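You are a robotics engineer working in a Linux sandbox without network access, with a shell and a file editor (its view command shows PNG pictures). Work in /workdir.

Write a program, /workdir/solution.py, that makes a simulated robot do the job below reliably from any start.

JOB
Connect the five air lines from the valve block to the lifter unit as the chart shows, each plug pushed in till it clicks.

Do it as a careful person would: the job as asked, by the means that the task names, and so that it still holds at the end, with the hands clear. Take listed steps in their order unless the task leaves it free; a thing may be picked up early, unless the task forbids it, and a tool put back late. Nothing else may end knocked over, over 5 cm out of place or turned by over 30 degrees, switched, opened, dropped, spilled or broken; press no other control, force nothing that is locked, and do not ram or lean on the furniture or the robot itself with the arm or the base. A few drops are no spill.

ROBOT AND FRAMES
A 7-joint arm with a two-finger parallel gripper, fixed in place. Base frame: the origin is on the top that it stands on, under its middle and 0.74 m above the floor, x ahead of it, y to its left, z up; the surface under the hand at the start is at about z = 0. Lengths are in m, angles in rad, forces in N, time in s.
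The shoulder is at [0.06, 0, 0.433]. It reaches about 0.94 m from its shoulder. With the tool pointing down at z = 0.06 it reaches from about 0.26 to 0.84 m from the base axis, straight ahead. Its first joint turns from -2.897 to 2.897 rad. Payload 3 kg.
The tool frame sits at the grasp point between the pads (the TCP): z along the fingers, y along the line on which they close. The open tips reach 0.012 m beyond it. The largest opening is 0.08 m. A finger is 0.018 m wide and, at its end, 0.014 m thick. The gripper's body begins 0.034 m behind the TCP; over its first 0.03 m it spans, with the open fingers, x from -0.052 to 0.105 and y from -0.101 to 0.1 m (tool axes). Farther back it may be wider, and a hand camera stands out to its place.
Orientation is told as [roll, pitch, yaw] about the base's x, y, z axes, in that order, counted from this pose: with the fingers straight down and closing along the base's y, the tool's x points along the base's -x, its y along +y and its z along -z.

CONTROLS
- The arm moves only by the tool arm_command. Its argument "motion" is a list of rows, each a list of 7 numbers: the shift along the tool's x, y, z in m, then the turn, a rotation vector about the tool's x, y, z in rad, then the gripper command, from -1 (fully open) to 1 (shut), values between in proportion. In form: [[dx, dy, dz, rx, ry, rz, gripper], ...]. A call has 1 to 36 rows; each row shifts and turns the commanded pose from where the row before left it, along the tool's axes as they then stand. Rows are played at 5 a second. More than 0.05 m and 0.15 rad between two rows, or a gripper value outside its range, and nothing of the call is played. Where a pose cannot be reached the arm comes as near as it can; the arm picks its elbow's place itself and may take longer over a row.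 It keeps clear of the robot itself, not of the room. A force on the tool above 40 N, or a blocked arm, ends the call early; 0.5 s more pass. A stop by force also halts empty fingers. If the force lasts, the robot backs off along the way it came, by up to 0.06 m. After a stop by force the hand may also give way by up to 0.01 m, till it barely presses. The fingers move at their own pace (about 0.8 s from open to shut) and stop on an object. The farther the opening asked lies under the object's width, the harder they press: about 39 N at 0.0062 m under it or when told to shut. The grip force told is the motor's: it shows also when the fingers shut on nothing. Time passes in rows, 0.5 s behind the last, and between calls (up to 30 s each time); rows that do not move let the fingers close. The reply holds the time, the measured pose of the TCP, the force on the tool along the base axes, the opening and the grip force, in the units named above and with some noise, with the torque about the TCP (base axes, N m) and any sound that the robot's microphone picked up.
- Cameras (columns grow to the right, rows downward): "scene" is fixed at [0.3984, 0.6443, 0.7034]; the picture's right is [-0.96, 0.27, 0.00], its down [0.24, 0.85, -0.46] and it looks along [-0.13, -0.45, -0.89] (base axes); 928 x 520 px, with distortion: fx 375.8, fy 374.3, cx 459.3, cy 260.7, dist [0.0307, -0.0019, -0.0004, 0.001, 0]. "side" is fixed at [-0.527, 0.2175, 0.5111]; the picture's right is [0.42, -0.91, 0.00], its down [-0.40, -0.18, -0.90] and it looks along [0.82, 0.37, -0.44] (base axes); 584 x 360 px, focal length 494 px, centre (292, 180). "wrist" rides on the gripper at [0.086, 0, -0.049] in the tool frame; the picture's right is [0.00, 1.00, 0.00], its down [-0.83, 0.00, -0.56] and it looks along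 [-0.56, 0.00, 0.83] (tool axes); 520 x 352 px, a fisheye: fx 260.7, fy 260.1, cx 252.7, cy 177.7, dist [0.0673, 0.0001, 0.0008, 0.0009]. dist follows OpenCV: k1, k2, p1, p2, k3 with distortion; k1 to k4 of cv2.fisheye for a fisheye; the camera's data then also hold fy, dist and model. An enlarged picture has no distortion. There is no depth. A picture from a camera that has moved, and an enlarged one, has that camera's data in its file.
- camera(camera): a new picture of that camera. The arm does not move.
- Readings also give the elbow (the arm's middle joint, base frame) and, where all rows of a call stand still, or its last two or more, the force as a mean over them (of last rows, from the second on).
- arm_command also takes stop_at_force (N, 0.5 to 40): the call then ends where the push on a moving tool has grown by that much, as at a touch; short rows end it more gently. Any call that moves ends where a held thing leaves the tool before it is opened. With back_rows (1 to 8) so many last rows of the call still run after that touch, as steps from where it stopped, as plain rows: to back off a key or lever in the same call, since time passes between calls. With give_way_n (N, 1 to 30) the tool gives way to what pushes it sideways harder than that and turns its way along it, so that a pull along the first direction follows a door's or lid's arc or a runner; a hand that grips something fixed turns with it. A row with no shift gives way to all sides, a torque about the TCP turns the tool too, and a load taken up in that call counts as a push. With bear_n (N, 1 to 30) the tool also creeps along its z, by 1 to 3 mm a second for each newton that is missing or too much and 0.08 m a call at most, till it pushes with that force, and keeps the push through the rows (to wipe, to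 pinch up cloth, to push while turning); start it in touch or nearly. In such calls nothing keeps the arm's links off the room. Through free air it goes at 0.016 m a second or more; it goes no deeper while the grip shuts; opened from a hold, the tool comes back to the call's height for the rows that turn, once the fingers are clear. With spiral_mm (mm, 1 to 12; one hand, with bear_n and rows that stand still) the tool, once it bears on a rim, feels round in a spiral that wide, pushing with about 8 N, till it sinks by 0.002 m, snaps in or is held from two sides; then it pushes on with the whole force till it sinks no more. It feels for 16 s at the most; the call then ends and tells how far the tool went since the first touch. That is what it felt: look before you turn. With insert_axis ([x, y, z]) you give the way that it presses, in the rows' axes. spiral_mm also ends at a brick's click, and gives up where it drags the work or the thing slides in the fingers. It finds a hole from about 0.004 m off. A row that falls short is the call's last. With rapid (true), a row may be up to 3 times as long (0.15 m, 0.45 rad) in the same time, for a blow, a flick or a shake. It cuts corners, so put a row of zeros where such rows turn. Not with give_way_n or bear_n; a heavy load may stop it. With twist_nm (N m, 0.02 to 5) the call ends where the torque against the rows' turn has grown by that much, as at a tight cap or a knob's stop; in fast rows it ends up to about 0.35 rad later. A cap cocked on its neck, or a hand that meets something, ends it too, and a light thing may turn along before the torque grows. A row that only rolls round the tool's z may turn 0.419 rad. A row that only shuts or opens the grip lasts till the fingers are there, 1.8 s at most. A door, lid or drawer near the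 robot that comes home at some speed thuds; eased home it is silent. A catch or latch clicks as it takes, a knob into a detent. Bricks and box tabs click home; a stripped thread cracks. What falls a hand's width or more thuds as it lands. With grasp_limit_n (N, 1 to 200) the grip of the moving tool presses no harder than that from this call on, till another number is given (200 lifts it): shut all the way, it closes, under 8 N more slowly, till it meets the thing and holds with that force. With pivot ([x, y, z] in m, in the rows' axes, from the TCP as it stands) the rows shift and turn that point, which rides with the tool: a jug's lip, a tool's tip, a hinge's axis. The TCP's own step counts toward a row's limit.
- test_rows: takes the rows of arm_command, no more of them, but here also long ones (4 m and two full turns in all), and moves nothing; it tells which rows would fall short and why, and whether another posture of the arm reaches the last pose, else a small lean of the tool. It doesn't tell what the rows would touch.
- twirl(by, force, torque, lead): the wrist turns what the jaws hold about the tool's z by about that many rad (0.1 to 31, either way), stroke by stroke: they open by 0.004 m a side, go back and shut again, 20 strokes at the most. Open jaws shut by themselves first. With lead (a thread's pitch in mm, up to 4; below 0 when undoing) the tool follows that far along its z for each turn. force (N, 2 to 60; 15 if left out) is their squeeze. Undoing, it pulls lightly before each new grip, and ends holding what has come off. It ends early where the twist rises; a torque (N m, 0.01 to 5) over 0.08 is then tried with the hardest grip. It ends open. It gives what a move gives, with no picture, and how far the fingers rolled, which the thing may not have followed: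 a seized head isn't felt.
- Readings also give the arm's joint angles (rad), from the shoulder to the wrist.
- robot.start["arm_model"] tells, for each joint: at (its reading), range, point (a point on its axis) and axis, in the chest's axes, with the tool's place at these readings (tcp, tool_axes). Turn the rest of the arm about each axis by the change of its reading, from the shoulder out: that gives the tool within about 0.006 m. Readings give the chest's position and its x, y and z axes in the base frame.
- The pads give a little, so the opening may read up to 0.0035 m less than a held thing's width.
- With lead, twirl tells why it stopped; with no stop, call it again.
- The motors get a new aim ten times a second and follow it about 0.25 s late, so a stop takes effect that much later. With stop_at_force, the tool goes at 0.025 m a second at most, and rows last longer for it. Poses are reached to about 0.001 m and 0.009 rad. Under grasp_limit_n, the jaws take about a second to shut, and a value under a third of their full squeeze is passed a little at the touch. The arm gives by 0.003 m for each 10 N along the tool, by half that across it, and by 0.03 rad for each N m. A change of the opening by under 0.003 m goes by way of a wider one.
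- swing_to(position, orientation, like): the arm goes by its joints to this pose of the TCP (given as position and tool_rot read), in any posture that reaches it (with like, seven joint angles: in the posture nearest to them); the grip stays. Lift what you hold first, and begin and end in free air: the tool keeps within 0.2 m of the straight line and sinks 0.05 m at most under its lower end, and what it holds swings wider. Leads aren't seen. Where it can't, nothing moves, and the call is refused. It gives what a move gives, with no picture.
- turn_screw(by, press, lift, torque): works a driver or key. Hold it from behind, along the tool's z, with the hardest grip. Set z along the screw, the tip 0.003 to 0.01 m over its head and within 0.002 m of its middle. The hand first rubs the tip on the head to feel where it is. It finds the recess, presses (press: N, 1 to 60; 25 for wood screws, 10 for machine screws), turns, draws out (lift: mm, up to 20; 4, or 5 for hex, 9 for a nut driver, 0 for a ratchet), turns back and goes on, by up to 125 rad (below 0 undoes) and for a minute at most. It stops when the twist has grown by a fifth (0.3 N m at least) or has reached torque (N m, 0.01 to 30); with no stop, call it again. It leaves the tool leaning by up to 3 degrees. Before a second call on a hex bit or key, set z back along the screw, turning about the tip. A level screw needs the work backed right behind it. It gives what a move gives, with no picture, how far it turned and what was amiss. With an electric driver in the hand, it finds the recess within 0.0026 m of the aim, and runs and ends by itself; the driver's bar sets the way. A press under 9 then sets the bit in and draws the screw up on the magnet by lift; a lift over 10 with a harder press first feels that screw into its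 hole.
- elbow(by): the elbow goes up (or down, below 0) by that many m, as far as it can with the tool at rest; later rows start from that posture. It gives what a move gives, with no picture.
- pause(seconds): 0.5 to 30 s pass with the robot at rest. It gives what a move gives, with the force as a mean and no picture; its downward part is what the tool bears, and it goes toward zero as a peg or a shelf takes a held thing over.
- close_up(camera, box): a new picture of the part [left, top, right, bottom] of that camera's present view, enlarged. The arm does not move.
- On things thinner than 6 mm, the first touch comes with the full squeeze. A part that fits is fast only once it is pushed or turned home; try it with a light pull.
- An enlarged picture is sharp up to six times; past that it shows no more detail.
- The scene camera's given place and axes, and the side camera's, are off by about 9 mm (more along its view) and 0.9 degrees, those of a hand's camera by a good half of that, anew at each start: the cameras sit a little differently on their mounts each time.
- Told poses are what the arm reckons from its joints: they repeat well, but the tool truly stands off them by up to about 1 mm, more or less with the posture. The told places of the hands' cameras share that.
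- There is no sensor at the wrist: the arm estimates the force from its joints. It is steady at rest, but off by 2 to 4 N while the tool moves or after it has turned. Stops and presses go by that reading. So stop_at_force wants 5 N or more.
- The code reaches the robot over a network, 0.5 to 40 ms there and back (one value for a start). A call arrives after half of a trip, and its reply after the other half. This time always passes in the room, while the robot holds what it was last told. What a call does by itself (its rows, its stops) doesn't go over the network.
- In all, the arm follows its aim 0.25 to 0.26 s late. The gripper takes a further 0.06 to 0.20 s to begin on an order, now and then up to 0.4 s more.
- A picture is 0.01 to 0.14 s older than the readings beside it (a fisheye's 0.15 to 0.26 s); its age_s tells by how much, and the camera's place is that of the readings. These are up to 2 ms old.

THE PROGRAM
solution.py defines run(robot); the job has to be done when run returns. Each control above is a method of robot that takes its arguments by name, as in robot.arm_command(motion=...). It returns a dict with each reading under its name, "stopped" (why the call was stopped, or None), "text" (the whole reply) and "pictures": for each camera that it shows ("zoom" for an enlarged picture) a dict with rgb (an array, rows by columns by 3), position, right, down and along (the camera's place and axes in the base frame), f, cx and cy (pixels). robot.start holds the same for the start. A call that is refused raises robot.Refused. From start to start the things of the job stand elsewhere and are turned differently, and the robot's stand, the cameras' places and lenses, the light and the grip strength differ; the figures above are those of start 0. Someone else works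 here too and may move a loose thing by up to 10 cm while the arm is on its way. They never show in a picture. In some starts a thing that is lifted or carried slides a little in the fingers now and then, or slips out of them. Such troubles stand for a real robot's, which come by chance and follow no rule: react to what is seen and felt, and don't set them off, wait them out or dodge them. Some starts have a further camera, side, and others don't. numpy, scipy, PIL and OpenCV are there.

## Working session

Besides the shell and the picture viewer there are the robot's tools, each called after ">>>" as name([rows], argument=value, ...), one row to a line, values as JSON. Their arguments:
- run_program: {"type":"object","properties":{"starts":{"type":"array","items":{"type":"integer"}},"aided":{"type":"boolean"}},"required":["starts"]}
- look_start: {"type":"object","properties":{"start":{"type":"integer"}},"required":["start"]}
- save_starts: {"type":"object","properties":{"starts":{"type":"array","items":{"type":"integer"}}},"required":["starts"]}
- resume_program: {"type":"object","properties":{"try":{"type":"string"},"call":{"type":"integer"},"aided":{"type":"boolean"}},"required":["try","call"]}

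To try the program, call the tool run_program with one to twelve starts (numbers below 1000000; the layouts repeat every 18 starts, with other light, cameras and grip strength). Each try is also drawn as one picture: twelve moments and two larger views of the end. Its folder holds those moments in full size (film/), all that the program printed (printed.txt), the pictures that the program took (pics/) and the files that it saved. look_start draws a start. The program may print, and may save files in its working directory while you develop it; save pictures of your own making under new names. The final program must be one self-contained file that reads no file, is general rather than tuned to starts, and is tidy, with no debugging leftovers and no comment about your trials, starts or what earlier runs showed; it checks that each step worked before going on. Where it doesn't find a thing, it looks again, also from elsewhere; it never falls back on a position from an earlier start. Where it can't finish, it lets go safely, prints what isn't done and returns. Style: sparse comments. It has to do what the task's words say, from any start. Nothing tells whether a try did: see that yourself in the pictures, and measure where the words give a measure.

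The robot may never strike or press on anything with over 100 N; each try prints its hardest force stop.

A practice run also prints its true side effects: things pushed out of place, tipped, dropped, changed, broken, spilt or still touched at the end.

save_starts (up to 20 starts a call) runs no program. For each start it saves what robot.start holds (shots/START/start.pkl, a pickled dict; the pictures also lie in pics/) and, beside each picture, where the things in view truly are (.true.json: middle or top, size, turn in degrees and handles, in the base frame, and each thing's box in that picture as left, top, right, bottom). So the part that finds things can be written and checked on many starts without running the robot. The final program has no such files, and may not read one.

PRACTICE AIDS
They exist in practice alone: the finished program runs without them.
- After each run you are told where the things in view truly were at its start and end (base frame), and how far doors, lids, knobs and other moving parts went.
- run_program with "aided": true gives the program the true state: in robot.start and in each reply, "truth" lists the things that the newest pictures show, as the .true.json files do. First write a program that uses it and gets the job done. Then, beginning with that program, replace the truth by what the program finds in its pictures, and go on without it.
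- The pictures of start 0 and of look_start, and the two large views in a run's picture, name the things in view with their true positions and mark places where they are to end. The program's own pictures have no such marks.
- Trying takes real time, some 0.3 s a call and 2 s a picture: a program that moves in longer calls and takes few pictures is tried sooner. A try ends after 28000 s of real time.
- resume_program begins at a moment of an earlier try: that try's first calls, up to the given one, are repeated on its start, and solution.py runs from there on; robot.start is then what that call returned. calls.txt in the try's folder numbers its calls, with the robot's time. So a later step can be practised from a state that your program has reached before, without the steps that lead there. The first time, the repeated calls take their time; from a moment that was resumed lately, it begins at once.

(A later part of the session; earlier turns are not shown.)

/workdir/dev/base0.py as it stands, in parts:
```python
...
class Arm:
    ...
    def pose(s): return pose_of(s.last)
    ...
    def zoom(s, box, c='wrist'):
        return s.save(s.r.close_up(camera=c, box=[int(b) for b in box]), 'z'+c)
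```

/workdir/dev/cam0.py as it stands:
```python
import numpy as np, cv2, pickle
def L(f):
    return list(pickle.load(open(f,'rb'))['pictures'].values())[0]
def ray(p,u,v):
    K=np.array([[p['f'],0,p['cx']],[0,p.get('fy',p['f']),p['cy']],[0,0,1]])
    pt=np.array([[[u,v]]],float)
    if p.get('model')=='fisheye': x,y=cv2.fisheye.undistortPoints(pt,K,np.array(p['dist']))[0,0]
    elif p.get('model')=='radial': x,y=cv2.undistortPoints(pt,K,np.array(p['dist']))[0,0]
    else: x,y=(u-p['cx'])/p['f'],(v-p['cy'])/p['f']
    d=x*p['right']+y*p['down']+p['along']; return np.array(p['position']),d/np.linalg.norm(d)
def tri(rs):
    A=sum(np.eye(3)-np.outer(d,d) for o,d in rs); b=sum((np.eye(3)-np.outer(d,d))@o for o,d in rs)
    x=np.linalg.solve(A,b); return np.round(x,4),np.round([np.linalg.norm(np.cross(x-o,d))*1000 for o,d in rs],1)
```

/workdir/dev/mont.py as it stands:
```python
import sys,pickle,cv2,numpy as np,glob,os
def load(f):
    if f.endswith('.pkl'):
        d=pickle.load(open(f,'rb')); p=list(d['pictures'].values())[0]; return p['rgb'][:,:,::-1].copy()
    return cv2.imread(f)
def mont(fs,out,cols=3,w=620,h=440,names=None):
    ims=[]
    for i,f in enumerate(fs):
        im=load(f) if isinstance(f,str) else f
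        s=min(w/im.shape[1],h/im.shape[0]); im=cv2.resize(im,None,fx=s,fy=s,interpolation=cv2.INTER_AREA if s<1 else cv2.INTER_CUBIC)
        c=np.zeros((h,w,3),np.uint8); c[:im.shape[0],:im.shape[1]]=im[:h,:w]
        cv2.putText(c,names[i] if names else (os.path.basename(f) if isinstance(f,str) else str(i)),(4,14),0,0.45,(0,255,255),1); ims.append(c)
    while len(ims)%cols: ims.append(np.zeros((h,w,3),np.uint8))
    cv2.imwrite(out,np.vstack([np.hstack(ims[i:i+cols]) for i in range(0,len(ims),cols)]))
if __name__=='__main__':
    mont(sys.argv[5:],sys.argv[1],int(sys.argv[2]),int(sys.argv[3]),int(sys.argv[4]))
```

View /workdir/v/m.png

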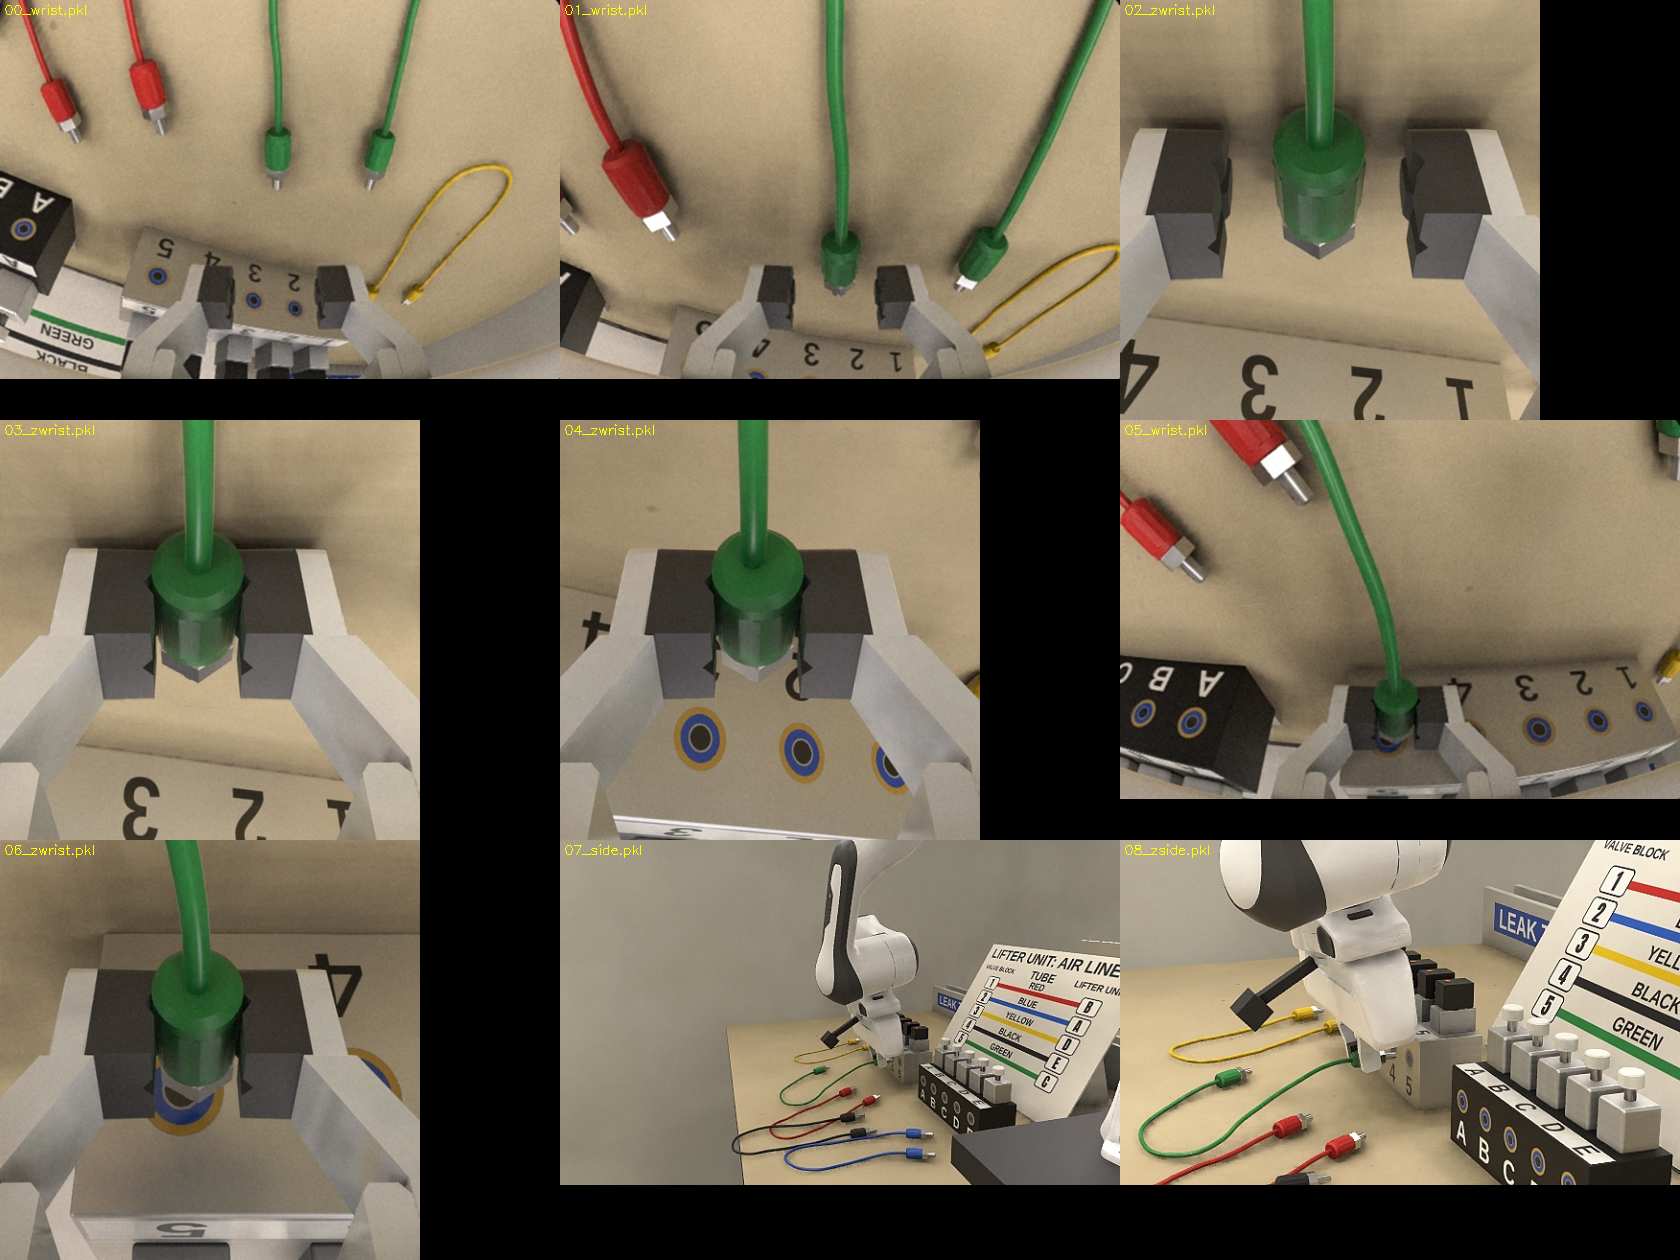

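```bash
cd /workdir; head -30 runs/004_start7/printed.txt | cut -c1-220; cat > dev/ba0.py <<'EOF'
from cam0 import *
import glob
from scipy.optimize import least_squares
from scipy.spatial.transform import Rotation as Rot
def rings(p):
    im=p['rgb'].astype(np.float32); up=3
    im=cv2.resize(im,None,fx=up,fy=up,interpolation=cv2.INTER_CUBIC)
    b=im[...,2]-im[...,0]
    m=(b>12).astype(np.uint8)
    cs,h=cv2.findContours(m,cv2.RETR_CCOMP,cv2.CHAIN_APPROX_NONE); out=[]
    for c,hh in zip(cs,h[0] if h is not None else []):
        if hh[3]<0 and hh[2]>=0 and len(c)>20:
            e=cv2.fitEllipse(c); A=np.pi*e[1][0]*e[1][1]/4
            if abs(cv2.contourArea(c)/A-1)<0.03 and cv2.contourArea(cs[hh[2]])>0.1*A: out.append(((e[0][0]+.5)/up-.5,(e[0][1]+.5)/up-.5,e[1][1]/up))
    return out
P0=np.array([[x,0.0995,0.045] for x in [.718,.678,.638,.598,.558,.446,.406,.366,.326,.286]])
obs=[]
for f in sorted(glob.glob('../runs/00[234]_start7/*wrist.pkl')):
    p=L(f)
    for u,v,dm in rings(p):
        o,d=ray(p,u,v); e=np.linalg.norm(np.cross(P0-o,d),axis=1); k=e.argmin()
        if e[k]<0.012:
            C=np.column_stack([p['right'],p['down'],p['along']]); obs.append((k,o,C,C.T@d,f,dm*((P0[k]-o)@p['along'])/p['f']))
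def res(x):
    P=x[6:].reshape(-1,3); dR=Rot.from_rotvec(x[3:6]).as_matrix(); r=[]
    for k,o,C,d,f,_ in obs:
        r.append(np.cross(P[k]-o-C@x[:3],C@dR@d))
    return np.concatenate(r)*1000
s=least_squares(res,np.r_[np.zeros(6),P0.ravel()],loss='soft_l1',f_scale=0.3)
print(s.x[:6].round(4)); print(s.x[6:].reshape(-1,3).round(4))
for ob,r in zip(obs,s.fun.reshape(-1,3)):
    if 'zw' in ob[4]: print(ob[0],ob[4][8:],np.linalg.norm(r).round(2),round(ob[5]*1000,1))
print(len(obs),np.sqrt((s.fun**2).mean()*3))
EOF
cd dev; python3 ba0.py
```

```text
move [0.592  0.2278 0.1   ] err [ 0.4 -0.3  0.7] [-0.002  0.001 -0.001] None [0.712, 0.707, -0.271, 2.054, -0.007, 0.408, 1.613] [-1.8, 0.0, -1.2] [] t 2.1 1.49
    {'name': 'green air line', 'centre': [0.57, 0.335, 0.003], 'corners': [[0.589, 0.235, 0.008], [0.642, 0.263, 0.008], [0.553, 0.41, 0.002], [0.513, 0.39, 0.002]], 'top_z': 0.008}
    {'name': 'green plug', 'centre': [0.651, 0.246, 0.008], 'yaw': -153.0, 'tilt': 90, 'foot_top_z': [0.0, 0.015]}
    {'name': 'green plug', 'centre': [0.597, 0.218, 0.008], 'yaw': -153.0, 'tilt': 90, 'foot_top_z': [0.0, 0.015]}
move [0.592  0.2278 0.03  ] err [-0.2  1.3 -0.6] [0.001 0.002 0.003] None [0.688, 0.888, -0.237, 1.963, 0.019, 0.316, 1.614] [-0.4, -0.7, -1.1] [] t 3.1 0.84
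move [0.592  0.2278 0.005 ] err [0.3 0.4 8.8] [ 0.002 -0.006  0.002] stopped in row 11: the force on the tool changed by as much as was asked; the commanded pose now lies on the row's line, as far along as the tool got [
time: 6.0
position: [0.5923, 0.2282, 0.0138]
tool_rot: [0.002, -0.169, -1.098]
ft_force: [0.1, 0.2, -1.3]
moment: [-0.05, -0.14, 0.05]
width: 0.0304
grip_force: 0.0
joint angles: [0.672, 0.929, -0.223, 1.941, 0.028, 0.295, 1.607]
elbow: [0.307, 0.173, 0.5581]
joints allow a turn about the tool's z of: [1.047, -5.934]
chest position: [-0.0001, 0.0, 0.433]
chest axes: [[1.0, 0.0, 0.0], [0.0, 1.0, 0.0], [0.0, 0.0, 1.0]]
stopped in row 11: the force on the tool changed by as much as was asked; the commanded pose now lies on the row's line, as far along as the tool got
move [0.592  0.2278 0.0153] err [-0.1 -0.5 -0.5] [-0.003  0.001 -0.005] None [0.681, 0.927, -0.23, 1.943, 0.028, 0.3, 1.616] [1.0, 1.6, -1.4] [] t 6.7 0.84
grip 0 0.0136 22.1
time: 7.7
position: [0.5917, 0.2277, 0.0148]
tool_rot: [0.0, -0.175, -1.103]
ft_force: [1.4, 0.8, -1.4]
mean force: [1.14, 1.03, -1.65]
moment: [-0.09, 0.0, 0.0]
width: 0.0136
grip_force: 22.1
joint angles: [0.681, 0.925, -0.23, 1.944, 0.028, 0.298, 1.616]
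[-0.002   0.0046 -0.0042 -0.0066  0.0085 -0.0031]
[[0.7177 0.1057 0.0427]
 [0.6773 0.1056 0.0435]
 [0.6371 0.1056 0.0435]
 [0.5972 0.1063 0.0446]
 [0.5577 0.1044 0.043 ]
 [0.4461 0.1065 0.044 ]
 [0.4065 0.1069 0.0445]
 [0.3664 0.1071 0.0444]
 [0.322  0.103  0.039 ]
 [0.2998 0.119  0.0588]]
5 002_start7/04_zwrist.pkl 0.17 14.8
7 002_start7/04_zwrist.pkl 0.11 18.1
4 002_start7/05_zwrist.pkl 0.02 15.8
0 003_start7/00_zwrist.pkl 0.23 14.2
4 003_start7/02_zwrist.pkl 0.31 14.2
3 003_start7/02_zwrist.pkl 0.08 14.9
2 003_start7/02_zwrist.pkl 0.59 15.6
1 003_start7/02_zwrist.pkl 0.38 16.8
9 003_start7/03_zwrist.pkl 0.0 16.7
8 003_start7/03_zwrist.pkl 0.0 15.7
7 003_start7/03_zwrist.pkl 0.36 14.7
6 003_start7/03_zwrist.pkl 0.52 14.2
5 003_start7/03_zwrist.pkl 0.33 13.7
7 003_start7/05_zwrist.pkl 0.2 14.0
6 003_start7/05_zwrist.pkl 0.13 13.9
3 003_start7/07_zwrist.pkl 0.08 15.4
2 003_start7/07_zwrist.pkl 0.26 14.2
1 003_start7/07_zwrist.pkl 0.19 14.0
0 003_start7/07_zwrist.pkl 0.23 14.4
1 004_start7/04_zwrist.pkl 1.26 16.7
2 004_start7/04_zwrist.pkl 1.26 16.2
35 0.6569064182802625
```

```bash
cd /workdir; cat dev/base0.py > solution.py; cat >> solution.py <<'EOF'
def show(r,name):
    for t in r.get('truth',[]):
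        if name in t['name'] and t['centre'][2]>0.02: print('   ',{k:v for k,v in t.items() if k not in('size','box','name')})
def br(r): print(r['time'],r['position'],r['tool_rot'],r.get('mean force',r['ft_force']),r['width'],r['grip_force'],[l for l in r['text'].split('\n') if l.split(':')[0] not in ('time','position','tool_rot','ft_force','mean force','moment','width','grip_force','joint angles','elbow','chest position','chest axes') and not l.startswith('joints allow')])
def run(robot):
    a = Arm(robot); a.g=1
    br(a.last)
    for i in range(2):
        a.last=robot.pause(seconds=0.5); br(a.last)
    a.zoom([180,190,340,350])
    p,R=a.pose()
    d=R.T@np.array([0,-1,0])
    for i in range(14):
        a.last=robot.arm_command(motion=[[*map(float,d*0.002),0,0,0,1]]+[[0,0,0,0,0,0,1]]*3); br(a.last)
        if i in (3,6,9,13): show(a.zoom([180,190,340,350]),'green plug')
    a.zoom([300,190,380,250],'side')
EOF
```

```text
(no output)
```

>>> resume_program(try="004_start7", call=12, aided=true)

```text
start 7: the program ran to its end; ended at 31 s after 22 calls; force stops 0; side effects: al green plug1 is still touched; picture: runs/005_start7/film.png
truly, at the start (base frame, m): red air line middle [0.436, 0.312, 0.003]; red plug middle [0.52, 0.225, 0.008], turned -150.0 degrees; red plug middle [0.468, 0.196, 0.008], turned -150.0 degrees; blue air line middle [0.315, 0.294, 0.003]; blue plug middle [0.323, 0.169, 0.008], turned 156.0 degrees; blue plug middle [0.268, 0.193, 0.008], turned 156.0 degrees; yellow air line middle [0.769, 0.212, 0.003]; yellow plug middle [0.837, 0.113, 0.008], turned -160.0 degrees; yellow plug middle [0.781, 0.093, 0.008], turned -160.0 degrees; black air line middle [0.382, 0.366, 0.004]; black plug middle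 [0.411, 0.25, 0.007], turned -179.0 degrees; black plug middle [0.353, 0.25, 0.008], turned 180.0 degrees; green air line middle [0.57, 0.335, 0.003]; green plug middle [0.651, 0.246, 0.008], turned -153.0 degrees; green plug middle [0.597, 0.218, 0.008], turned -153.0 degrees
truly, at the end (base frame, m): red air line middle [0.436, 0.312, 0.003]; red plug middle [0.52, 0.225, 0.008], turned -150.0 degrees; red plug middle [0.468, 0.196, 0.008], turned -150.0 degrees; blue air line middle [0.315, 0.294, 0.003]; blue plug middle [0.323, 0.169, 0.008], turned 156.0 degrees; blue plug middle [0.268, 0.193, 0.008], turned 156.0 degrees; yellow air line middle [0.769, 0.212, 0.003]; yellow plug middle [0.837, 0.113, 0.008], turned -160.0 degrees; yellow plug middle [0.781, 0.093, 0.008], turned -160.0 degrees; black air line middle [0.382, 0.366, 0.004]; black plug middle [0.411, 0.25, 0.007], turned -179.0 degrees; black plug middle [0.353, 0.25, 0.008], turned 180.0 degrees; green air line middle [0.548, 0.275, 0.015]; green plug middle [0.654, 0.247, 0.007], turned -148.0 degrees; green plug middle [0.558, 0.126, 0.046], turned -179.0 degrees; air line chart middle [0.471, -0.129, 0.133], turned 180.0 degrees
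10.0 [0.5579, 0.1494, 0.0532] [-0.002, -0.175, -1.569] [-0.5, 0.5, -1.4] 0.0136 21.7 []
11.1 [0.5581, 0.1496, 0.0531] [-0.002, -0.176, -1.567] [0.44, 1.06, -1.52] 0.0136 22.0 []
12.1 [0.5581, 0.1496, 0.0532] [-0.002, -0.176, -1.567] [0.58, 0.5, -1.43] 0.0136 21.5 []
13.5 [0.5579, 0.1476, 0.0528] [-0.002, -0.176, -1.567] [0.85, 1.19, -2.21] 0.0136 22.3 []
14.8 [0.5579, 0.1455, 0.0527] [-0.002, -0.176, -1.567] [0.58, 0.88, -1.44] 0.0136 21.8 []
16.1 [0.5576, 0.1437, 0.0526] [-0.002, -0.176, -1.567] [0.75, -1.29, -2.23] 0.0136 22.2 []
17.5 [0.5581, 0.1418, 0.0526] [-0.002, -0.176, -1.567] [0.5, 0.1, -3.12] 0.0136 21.9 []
    {'centre': [0.558, 0.131, 0.045], 'yaw': -180.0, 'tilt': 90, 'foot_top_z': [0.038, 0.053]}
18.9 [0.5577, 0.1397, 0.0524] [-0.002, -0.176, -1.567] [0.21, 0.37, -2.79] 0.0136 21.7 []
20.2 [0.5578, 0.1374, 0.0524] [-0.002, -0.176, -1.567] [0.41, 0.97, -2.23] 0.0136 22.0 []
21.5 [0.5588, 0.1369, 0.0524] [-0.002, -0.174, -1.566] [0.56, 2.21, -2.23] 0.0136 21.8 []
    {'centre': [0.558, 0.126, 0.045], 'yaw': -180.0, 'tilt': 90, 'foot_top_z': [0.037, 0.053]}
22.9 [0.5587, 0.1369, 0.0525] [0.0, -0.171, -1.564] [-0.17, 7.25, -2.61] 0.0136 21.9 []
24.2 [0.5586, 0.1368, 0.0527] [0.0, -0.169, -1.562] [0.33, 12.22, -4.07] 0.0136 21.6 []
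25.6 [0.5584, 0.1368, 0.0529] [0.0, -0.166, -1.56] [0.85, 16.52, -5.48] 0.0136 21.7 []
    {'centre': [0.558, 0.126, 0.046], 'yaw': -179.0, 'tilt': 90, 'foot_top_z': [0.038, 0.054]}
26.9 [0.5585, 0.1368, 0.0529] [0.0, -0.166, -1.56] [-1.53, 19.72, -2.87] 0.0136 22.4 []
28.3 [0.5585, 0.1367, 0.0529] [0.0, -0.164, -1.559] [-1.33, 23.77, -3.23] 0.0136 21.9 []
29.6 [0.5581, 0.1363, 0.0534] [0.0, -0.162, -1.555] [-0.46, 27.88, -3.35] 0.0136 22.3 []
30.9 [0.5578, 0.1326, 0.0537] [0.0, -0.164, -1.557] [-0.86, 25.26, -2.3] 0.0136 22.0 []
    {'centre': [0.558, 0.126, 0.046], 'yaw': -179.0, 'tilt': 88, 'foot_top_z': [0.038, 0.054]}
```

```bash
cd /workdir; python3 dev/mont.py v/m.png 3 420 420 $(find runs/005_start7 -name '*.pkl' | sort); cd dev; python3 -c "
from cam0 import *
p=L('../runs/005_start7/00_zwrist.pkl'); print({k:v for k,v in p.items() if k!='rgb'})"
```

```text
{'position': array([0.5596, 0.2429, 0.0862]), 'right': array([ 1.    ,  0.0026, -0.0022]), 'down': array([ 0.0034, -0.7162,  0.6979]), 'along': array([ 2.000e-04, -6.979e-01, -7.162e-01]), 'f': 711.5, 'cx': 235.0, 'cy': -34.0, 'age_s': 0.205}
```

View /workdir/v/m.png

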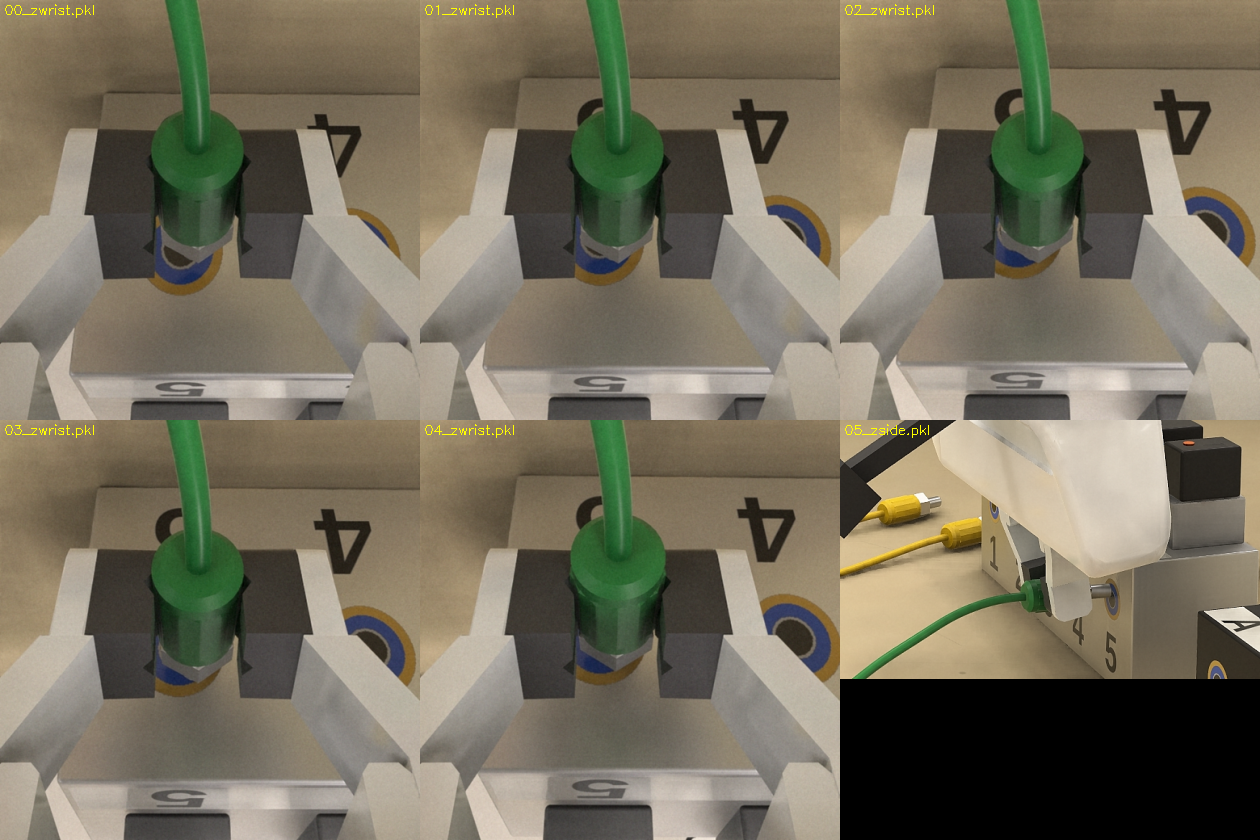

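```bash
cd /workdir; cat >> dev/base0.py <<'EOF'
def show(r,name):
    for t in r.get('truth',[]):
        if name in t['name'] and t['centre'][2]>0.02: print('   ',{k:v for k,v in t.items() if k not in('size','box','name')})
def br(r): print(r['time'],r['position'],r['tool_rot'],r.get('mean force',r['ft_force']),r['width'],[l for l in r['text'].split('\n') if l.split(':')[0] not in ('time','position','tool_rot','ft_force','mean force','moment','width','grip_force','joint angles','elbow','chest position','chest axes') and not l.startswith('joints allow')])
EOF
cat dev/base0.py > solution.py; cat >> solution.py <<'EOF'
def run(robot):
    a = Arm(robot); a.g=1
    p,R=a.pose()
    def go(v,n=1,still=3):
        d=R.T@np.array(v)/n
        a.last=robot.arm_command(motion=[[*map(float,d),0,0,0,1]]*n+[[0,0,0,0,0,0,1]]*still)
    go([0,-0.009,0])
    for dx in range(3):
        go([-0.001,0,0],still=0)
        go([0,-0.007,0],4); br(a.last)
        if a.last['position'][1]<0.1355: break
        go([0,0.007,0],1,0)
    a.zoom([180,190,340,350])
    for i in range(10):
        go([0,-0.0015,0]); br(a.last)
    show(a.zoom([180,190,340,350]),'green plug')
    a.zoom([300,190,380,250],'side')
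    for i in range(8):
        go([0,0.0015,0]); br(a.last)
    show(a.zoom([180,190,340,350]),'green plug')
EOF
```

```text
(no output)
```

>>> resume_program(try="004_start7", call=12, aided=true)

```text
start 7: the program ran to its end; ended at 46 s after 32 calls; force stops 0; side effects: al green plug1 is still touched; picture: runs/006_start7/film.png
truly, at the start (base frame, m): red air line middle [0.436, 0.312, 0.003]; red plug middle [0.52, 0.225, 0.008], turned -150.0 degrees; red plug middle [0.468, 0.196, 0.008], turned -150.0 degrees; blue air line middle [0.315, 0.294, 0.003]; blue plug middle [0.323, 0.169, 0.008], turned 156.0 degrees; blue plug middle [0.268, 0.193, 0.008], turned 156.0 degrees; yellow air line middle [0.769, 0.212, 0.003]; yellow plug middle [0.837, 0.113, 0.008], turned -160.0 degrees; yellow plug middle [0.781, 0.093, 0.008], turned -160.0 degrees; black air line middle [0.382, 0.366, 0.004]; black plug middle [0.411, 0.25, 0.007], turned -179.0 degrees; black plug middle [0.353, 0.25, 0.008], turned 180.0 degrees; green air line middle [0.57, 0.335, 0.003]; green plug middle [0.651, 0.246, 0.008], turned -153.0 degrees; green plug middle [0.597, 0.218, 0.008], turned -153.0 degrees
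truly, at the end (base frame, m): red air line middle [0.436, 0.312, 0.003]; red plug middle [0.52, 0.225, 0.008], turned -150.0 degrees; red plug middle [0.468, 0.196, 0.008], turned -150.0 degrees; blue air line middle [0.315, 0.294, 0.003]; blue plug middle [0.323, 0.169, 0.008], turned 156.0 degrees; blue plug middle [0.268, 0.193, 0.008], turned 156.0 degrees; yellow air line middle [0.769, 0.212, 0.003]; yellow plug middle [0.837, 0.113, 0.008], turned -160.0 degrees; yellow plug middle [0.781, 0.093, 0.008], turned -160.0 degrees; black air line middle [0.382, 0.366, 0.004]; black plug middle [0.411, 0.25, 0.007], turned -179.0 degrees; black plug middle [0.353, 0.25, 0.008], turned 180.0 degrees; green air line middle [0.546, 0.276, 0.014]; green plug middle [0.654, 0.247, 0.007], turned -147.0 degrees; green plug middle [0.555, 0.127, 0.046], turned -180.0 degrees; air line chart middle [0.471, -0.129, 0.133], turned 180.0 degrees
14.0 [0.5572, 0.1368, 0.053] [-0.002, -0.173, -1.565] [-0.34, 7.26, -2.29] 0.0136 []
17.4 [0.5558, 0.137, 0.0526] [0.0, -0.173, -1.564] [1.88, 7.02, -3.32] 0.0136 []
20.8 [0.555, 0.1368, 0.0527] [0.0, -0.171, -1.565] [0.66, 6.81, -2.5] 0.0136 []
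22.9 [0.5552, 0.14, 0.0525] [-0.002, -0.176, -1.567] [-0.5, 0.31, -2.14] 0.0136 []
24.3 [0.5552, 0.1379, 0.0523] [-0.002, -0.176, -1.567] [-0.02, 1.6, -2.26] 0.0136 []
25.6 [0.555, 0.1369, 0.0522] [-0.002, -0.176, -1.567] [-0.1, 0.86, -2.53] 0.0136 []
26.9 [0.5549, 0.1367, 0.0523] [-0.001, -0.173, -1.565] [0.12, 4.5, -2.28] 0.0136 []
28.3 [0.5549, 0.1367, 0.0524] [0.0, -0.173, -1.564] [0.48, 6.58, -2.7] 0.0136 []
29.6 [0.555, 0.1367, 0.0526] [-0.002, -0.171, -1.564] [-1.13, 11.0, -2.78] 0.0136 []
30.9 [0.5551, 0.1366, 0.0527] [-0.002, -0.169, -1.562] [-0.95, 13.26, -3.07] 0.0136 []
32.3 [0.5553, 0.1364, 0.0527] [-0.002, -0.166, -1.56] [-0.75, 18.37, -3.18] 0.0136 []
33.6 [0.5554, 0.1364, 0.0526] [0.0, -0.168, -1.56] [-0.83, 20.35, -2.48] 0.0136 []
34.9 [0.5553, 0.1363, 0.0529] [0.0, -0.162, -1.557] [-0.27, 24.03, -4.73] 0.0136 []
    {'centre': [0.555, 0.126, 0.046], 'yaw': -179.0, 'tilt': 89, 'foot_top_z': [0.038, 0.054]}
36.4 [0.5553, 0.1364, 0.0527] [0.002, -0.166, -1.557] [1.87, 20.33, -4.91] 0.0136 []
37.7 [0.5552, 0.1364, 0.0527] [0.0, -0.168, -1.558] [1.32, 17.61, -4.16] 0.0136 []
39.0 [0.5552, 0.1364, 0.0528] [0.0, -0.168, -1.56] [1.86, 14.36, -5.01] 0.0136 []
40.4 [0.5551, 0.1365, 0.0528] [0.0, -0.17, -1.562] [1.35, 11.84, -4.35] 0.0136 []
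41.7 [0.5552, 0.1365, 0.0527] [0.0, -0.171, -1.564] [1.17, 7.94, -4.07] 0.0136 []
43.0 [0.5552, 0.1366, 0.0527] [-0.002, -0.173, -1.565] [1.32, 5.78, -3.79] 0.0136 []
44.4 [0.5552, 0.1366, 0.0526] [-0.002, -0.176, -1.568] [0.35, 1.75, -1.97] 0.0136 []
45.7 [0.5553, 0.1378, 0.0529] [-0.002, -0.176, -1.568] [0.87, 0.0, -2.34] 0.0136 []
    {'centre': [0.555, 0.127, 0.046], 'yaw': -180.0, 'tilt': 90, 'foot_top_z': [0.038, 0.053]}
```

```bash
cd /workdir; python3 dev/mont.py v/m.png 3 520 520 $(find runs/006_start7 -name '0[012]*.pkl' | sort)
```

```text
(no output)
```

View /workdir/v/m.png

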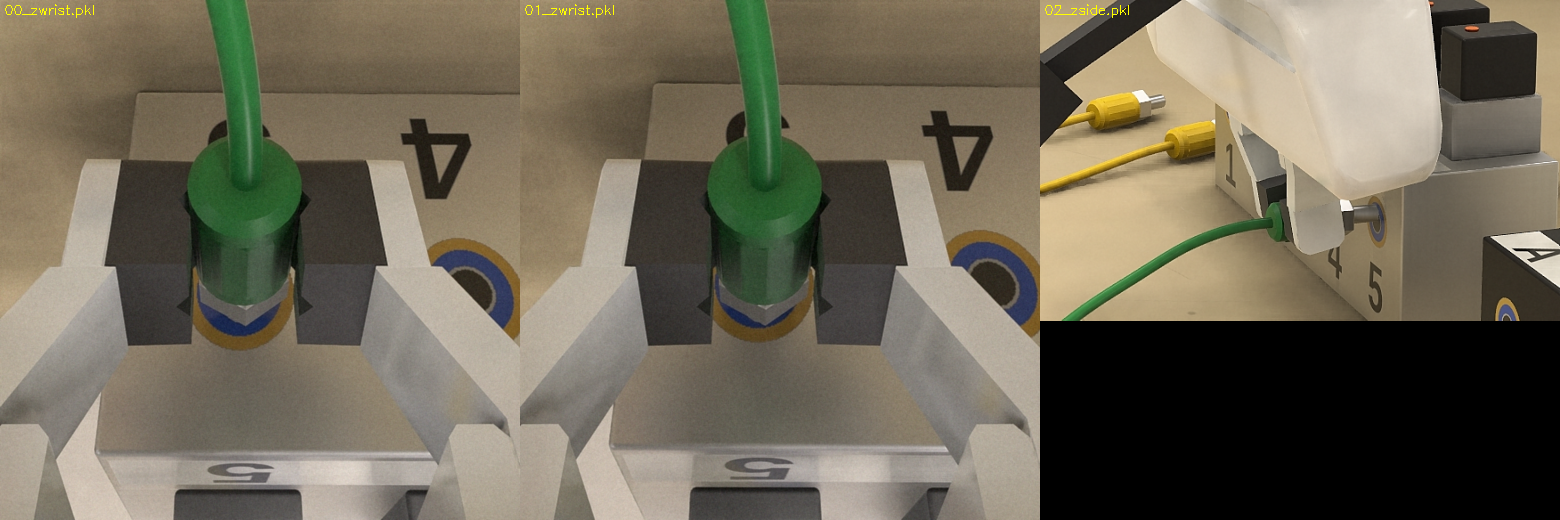

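```bash
cd /workdir; cat dev/base0.py > solution.py; cat >> solution.py <<'EOF'
def run(robot):
    a = Arm(robot); a.g=1
    p,R=a.pose()
    def go(v,n=1,still=3):
        d=R.T@np.array(v)/n
        a.last=robot.arm_command(motion=[[*map(float,d),0,0,0,1]]*n+[[0,0,0,0,0,0,1]]*still)
    go([-0.002,-0.011,0]); br(a.last)
    t=time.time()
    a.last=robot.arm_command(motion=[[0,0,0,0,0,0,1]]*3,bear_n=20,spiral_mm=4,insert_axis=[float(x) for x in R.T@np.array([0,-1,0])]); br(a.last); print(time.time()-t, list(a.last))
    show(a.zoom([180,190,340,350]),'green plug')
    a.zoom([300,190,380,250],'side')
    for i in range(10):
        go([0,0.002,0]); br(a.last)
        if a.last['ft_force'][1]<-12: break
    show(a.zoom([180,190,340,350]),'green plug')
EOF
```

```text
(no output)
```

>>> resume_program(try="004_start7", call=12, aided=true)

```text
start 7: the program ran to its end; ended at 31 s after 15 calls; force stops 0; side effects: al green plug1 is still touched; picture: runs/007_start7/film.png
truly, at the start (base frame, m): red air line middle [0.436, 0.312, 0.003]; red plug middle [0.52, 0.225, 0.008], turned -150.0 degrees; red plug middle [0.468, 0.196, 0.008], turned -150.0 degrees; blue air line middle [0.315, 0.294, 0.003]; blue plug middle [0.323, 0.169, 0.008], turned 156.0 degrees; blue plug middle [0.268, 0.193, 0.008], turned 156.0 degrees; yellow air line middle [0.769, 0.212, 0.003]; yellow plug middle [0.837, 0.113, 0.008], turned -160.0 degrees; yellow plug middle [0.781, 0.093, 0.008], turned -160.0 degrees; black air line middle [0.382, 0.366, 0.004]; black plug middle [0.411, 0.25, 0.007], turned -179.0 degrees; black plug middle [0.353, 0.25, 0.008], turned 180.0 degrees; green air line middle [0.57, 0.335, 0.003]; green plug middle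 [0.651, 0.246, 0.008], turned -153.0 degrees; green plug middle [0.597, 0.218, 0.008], turned -153.0 degrees
truly, at the end (base frame, m): red air line middle [0.436, 0.312, 0.003]; red plug middle [0.52, 0.225, 0.008], turned -150.0 degrees; red plug middle [0.468, 0.196, 0.008], turned -150.0 degrees; blue air line middle [0.315, 0.294, 0.003]; blue plug middle [0.323, 0.169, 0.008], turned 156.0 degrees; blue plug middle [0.268, 0.193, 0.008], turned 156.0 degrees; yellow air line middle [0.769, 0.212, 0.003]; yellow plug middle [0.837, 0.113, 0.008], turned -160.0 degrees; yellow plug middle [0.781, 0.093, 0.008], turned -160.0 degrees; black air line middle [0.382, 0.366, 0.004]; black plug middle [0.411, 0.25, 0.007], turned -179.0 degrees; black plug middle [0.353, 0.25, 0.008], turned 180.0 degrees; green air line middle [0.54, 0.276, 0.014]; green plug middle [0.655, 0.247, 0.007], turned -139.0 degrees; green plug middle [0.555, 0.134, 0.042], turned -179.0 degrees; air line chart middle [0.471, -0.129, 0.133], turned 180.0 degrees
11.4 [0.5559, 0.1388, 0.0527] [-0.002, -0.176, -1.567] [0.26, -0.04, -2.01] 0.0136 []
17.1 [0.5548, 0.1248, 0.0495] [0.006, -0.161, -1.557] [0.62, 8.71, -1.98] 0.0136 ['the tool went since the first touch: [-0.001, -0.0119, -0.003]', 'heard: snap', 'stopped in row 3: it sank and bears again, or is held from two sides; the commanded pose is now the measured one']
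23.4092698097229 ['stopped', 'text', 'time', 'position', 'tool_rot', 'ft_force', 'mean force', 'moment', 'width', 'grip_force', 'joint angles', 'elbow', "joints allow a turn about the tool's z of", 'the tool went since the first touch', 'chest position', 'chest axes', 'heard', 'stopped in row 3', 'truth', 'pictures']
    {'centre': [0.555, 0.114, 0.042], 'yaw': -179.0, 'tilt': 89, 'foot_top_z': [0.034, 0.05]}
18.5 [0.5549, 0.1249, 0.0495] [0.005, -0.162, -1.557] [-0.05, -2.16, -2.16] 0.0136 []
19.8 [0.5549, 0.1249, 0.0494] [0.005, -0.166, -1.56] [-0.23, -6.63, -1.36] 0.0136 []
21.2 [0.5547, 0.126, 0.0495] [0.005, -0.166, -1.558] [2.37, -10.29, -1.42] 0.0136 []
22.5 [0.5547, 0.1281, 0.0497] [0.005, -0.166, -1.558] [1.51, -9.2, -2.02] 0.0136 []
23.8 [0.5546, 0.1351, 0.0496] [0.005, -0.16, -1.553] [1.12, -0.58, -1.97] 0.0136 ['heard: pop']
25.2 [0.5547, 0.1369, 0.0497] [0.005, -0.16, -1.555] [-0.26, 0.59, -2.32] 0.0136 []
26.5 [0.5541, 0.139, 0.0494] [0.005, -0.16, -1.555] [-0.07, -0.06, -2.02] 0.0136 []
27.8 [0.5545, 0.1409, 0.0492] [0.005, -0.16, -1.555] [0.41, -0.35, -2.27] 0.0136 []
29.1 [0.5545, 0.1429, 0.0492] [0.005, -0.16, -1.555] [0.09, -0.02, -2.0] 0.0136 []
30.5 [0.5547, 0.1447, 0.0493] [0.005, -0.16, -1.555] [0.72, 0.49, -1.34] 0.0136 []
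    {'centre': [0.555, 0.134, 0.042], 'yaw': -179.0, 'tilt': 89, 'foot_top_z': [0.034, 0.05]}
```

```bash
cd /workdir; cat >> dev/cam0.py <<'EOF'
def project(p,X):
    Q=(np.asarray(X,float)-p['position'])@np.column_stack([p['right'],p['down'],p['along']])
    z=np.maximum(Q[...,2],1e-4); x,y=Q[...,0]/z,Q[...,1]/z
    if p.get('model')=='fisheye':
        r=np.hypot(x,y)+1e-12; t=np.arctan(r); k=p['dist']; s=t*(1+t*t*(k[0]+t*t*(k[1]+t*t*(k[2]+t*t*k[3]))))/r; x,y=x*s,y*s
    elif p.get('model')=='radial':
        k1,k2,p1,p2,k3=p['dist']; r2=np.minimum(x*x+y*y,6); s=1+r2*(k1+r2*(k2+r2*k3)); x,y=x*s+2*p1*x*y+p2*(r2+2*x*x),y*s+p1*(r2+2*y*y)+2*p2*x*y
    return np.stack([p['f']*x+p['cx'],p.get('fy',p['f'])*y+p['cy']],-1)
EOF
cd dev; python3 -c "
from cam0 import *
from mont import mont
ims=[]
S=[0,1,2,4,5,7,9,10,12,13,14,18]
for s in S:
    p=pickle.load(open(f'../shots/{s}/start.pkl','rb'))['pictures']['scene']
    xs=np.arange(-0.3,0.5,0.002); ys=np.arange(0.5,-0.3,-0.002)
    X,Y=np.meshgrid(xs,ys); uv=project(p,np.stack([X,Y,X*0+0.1],-1)).astype(np.float32)
    im=cv2.remap(p['rgb'][:,:,::-1],uv[...,0],uv[...,1],1)
    im[::50]=(0,255,255); im[:,::50]=(0,255,255); im[250]=(0,0,255); im[:,150]=(0,0,255)
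    ims.append(im)
for s in [1,4,10,13]: ims.append(pickle.load(open(f'../shots/{s}/start.pkl','rb'))['pictures']['side']['rgb'][:,:,::-1])
mont(ims,'../v/m.png',4,400,400,[str(s) for s in S+[1,4,10,13]])
"
```

```text
(no output)
```

View /workdir/v/m.png

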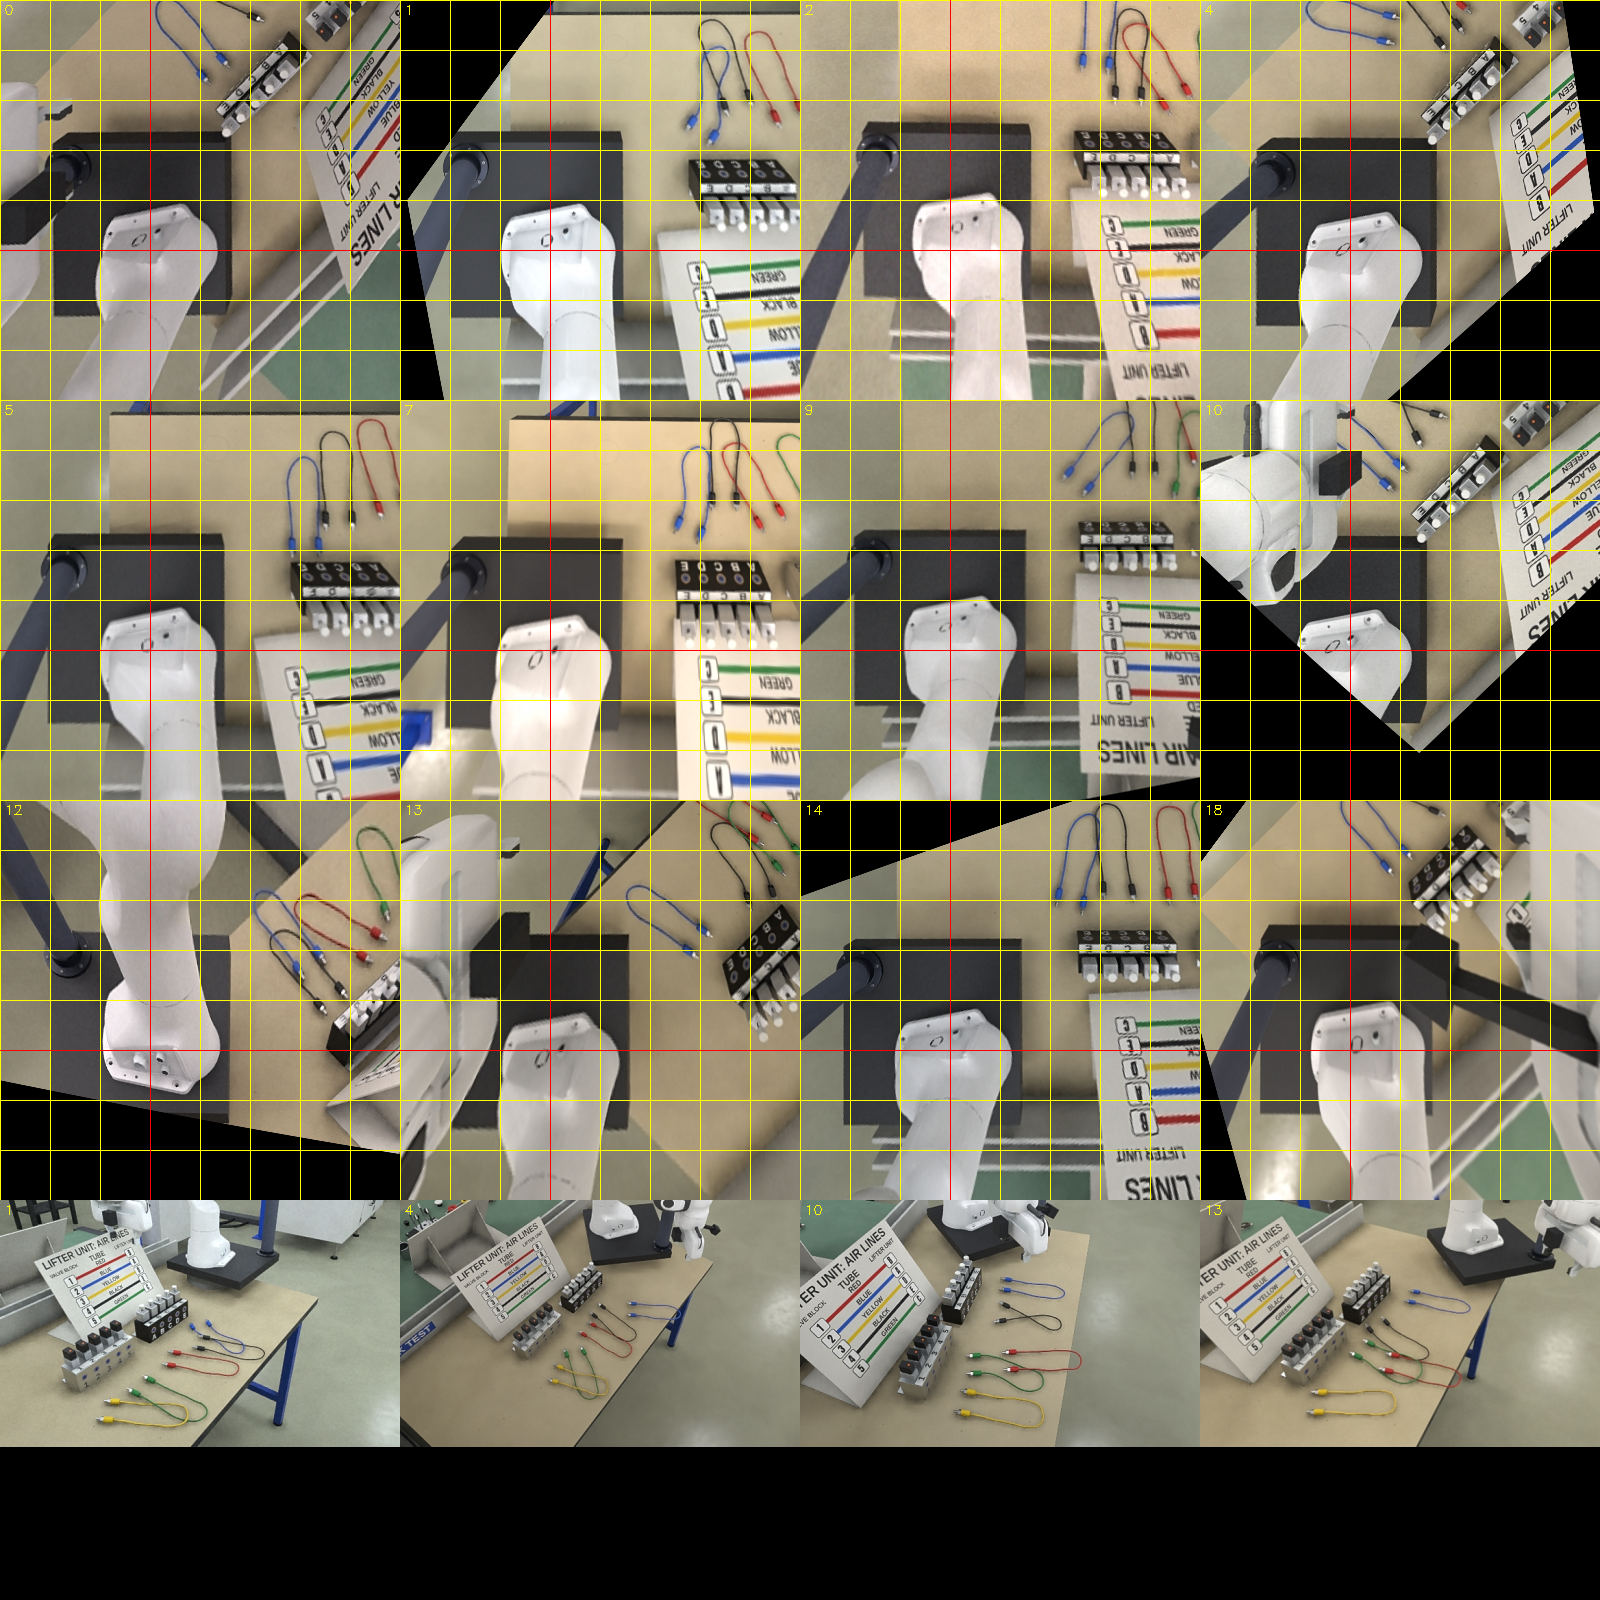

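```bash
cd /workdir/dev; python3 -c "
from cam0 import *
import json
for s in range(0,20,2):
    d=pickle.load(open(f'../shots/{s}/start.pkl','rb'))
    for cam in ['scene','wrist']:
        p=d['pictures'][cam]; o={}
        for t in json.load(open(f'../shots/{s}/pics/000_{cam}.true.json'))['things']:
            if 'plug' in t['name']:
                h=np.radians(t['yaw']+90); dd=np.array([np.cos(h),np.sin(h),0]); c=np.array(t['centre'])
                for k,q in ((t['name'][:3],c-0.0095*dd),('tab',c+0.035*dd)):
                    u,v=project(p,q).astype(int)
                    if 0<=u<p['rgb'].shape[1] and 0<=v<p['rgb'].shape[0]: o[k]=p['rgb'][v,u].tolist()
        print(s,cam,' '.join(f'{k}{o[k]}' for k in sorted(o)).replace(', ',','))
"
```

```text
0 scene bla[49,47,49] blu[49,78,156] gre[53,114,63] red[169,53,50] tab[109,96,81] yel[201,164,37]
0 wrist bla[40,39,40] blu[44,76,160] gre[58,94,56] red[133,59,48] tab[93,85,71] yel[179,153,54]
2 scene bla[182,159,127] blu[183,160,131] gre[171,152,118] red[195,168,135] tab[72,62,46] yel[128,110,87]
2 wrist bla[67,66,66] blu[68,105,200] gre[71,136,82] red[177,60,57] tab[242,241,241] yel[206,173,60]
4 scene bla[147,135,109] blu[135,123,104] gre[171,156,128] red[162,123,103] tab[181,165,137] yel[142,127,94]
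4 wrist bla[62,59,55] blu[59,97,193] gre[107,156,99] red[188,61,55] tab[206,188,152] yel[107,93,49]
6 scene bla[107,93,78] blu[109,96,82] gre[108,100,81] red[111,96,79] tab[69,66,66] yel[113,100,82]
6 wrist bla[50,45,42] blu[77,92,152] gre[94,104,74] red[156,70,61] tab[97,91,92] yel[179,148,81]
8 scene bla[77,70,56] blu[48,59,91] gre[131,119,95] red[111,93,76] tab[159,145,117] yel[149,134,107]
8 wrist bla[31,31,31] blu[52,93,192] gre[45,82,47] red[142,40,37] tab[179,171,141] yel[104,92,34]
10 scene bla[107,98,79] blu[94,91,89] gre[106,116,84] red[149,98,83] tab[151,142,112] yel[128,113,61]
10 wrist bla[89,93,96] blu[39,72,147] gre[45,102,54] red[149,57,50] tab[132,127,107] yel[186,165,43]
12 scene bla[138,125,109] blu[129,117,107] gre[158,142,116] red[134,111,93] tab[144,125,103] yel[140,122,95]
12 wrist bla[53,51,51] blu[60,96,187] gre[57,124,67] red[183,59,55] tab[167,149,121] yel[199,163,42]
14 scene bla[30,27,21] blu[82,93,127] gre[55,120,69] red[157,54,50] tab[153,143,118] yel[129,108,29]
14 wrist gre[40,79,43] red[119,47,41] tab[157,149,121] yel[73,75,76]
16 scene bla[155,138,110] blu[152,136,109] gre[154,136,108] red[145,132,110] tab[127,113,86] yel[121,125,90]
16 wrist bla[43,41,38] blu[80,115,201] gre[65,88,54] red[183,59,54] tab[112,102,79] yel[164,136,38]
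18 scene bla[148,130,104] blu[154,138,108] gre[125,112,87] red[137,115,89] tab[116,102,79] yel[127,110,78]
18 wrist bla[41,39,34] blu[127,112,87] gre[49,101,52] red[153,40,33] tab[99,86,64] yel[190,152,32]
```

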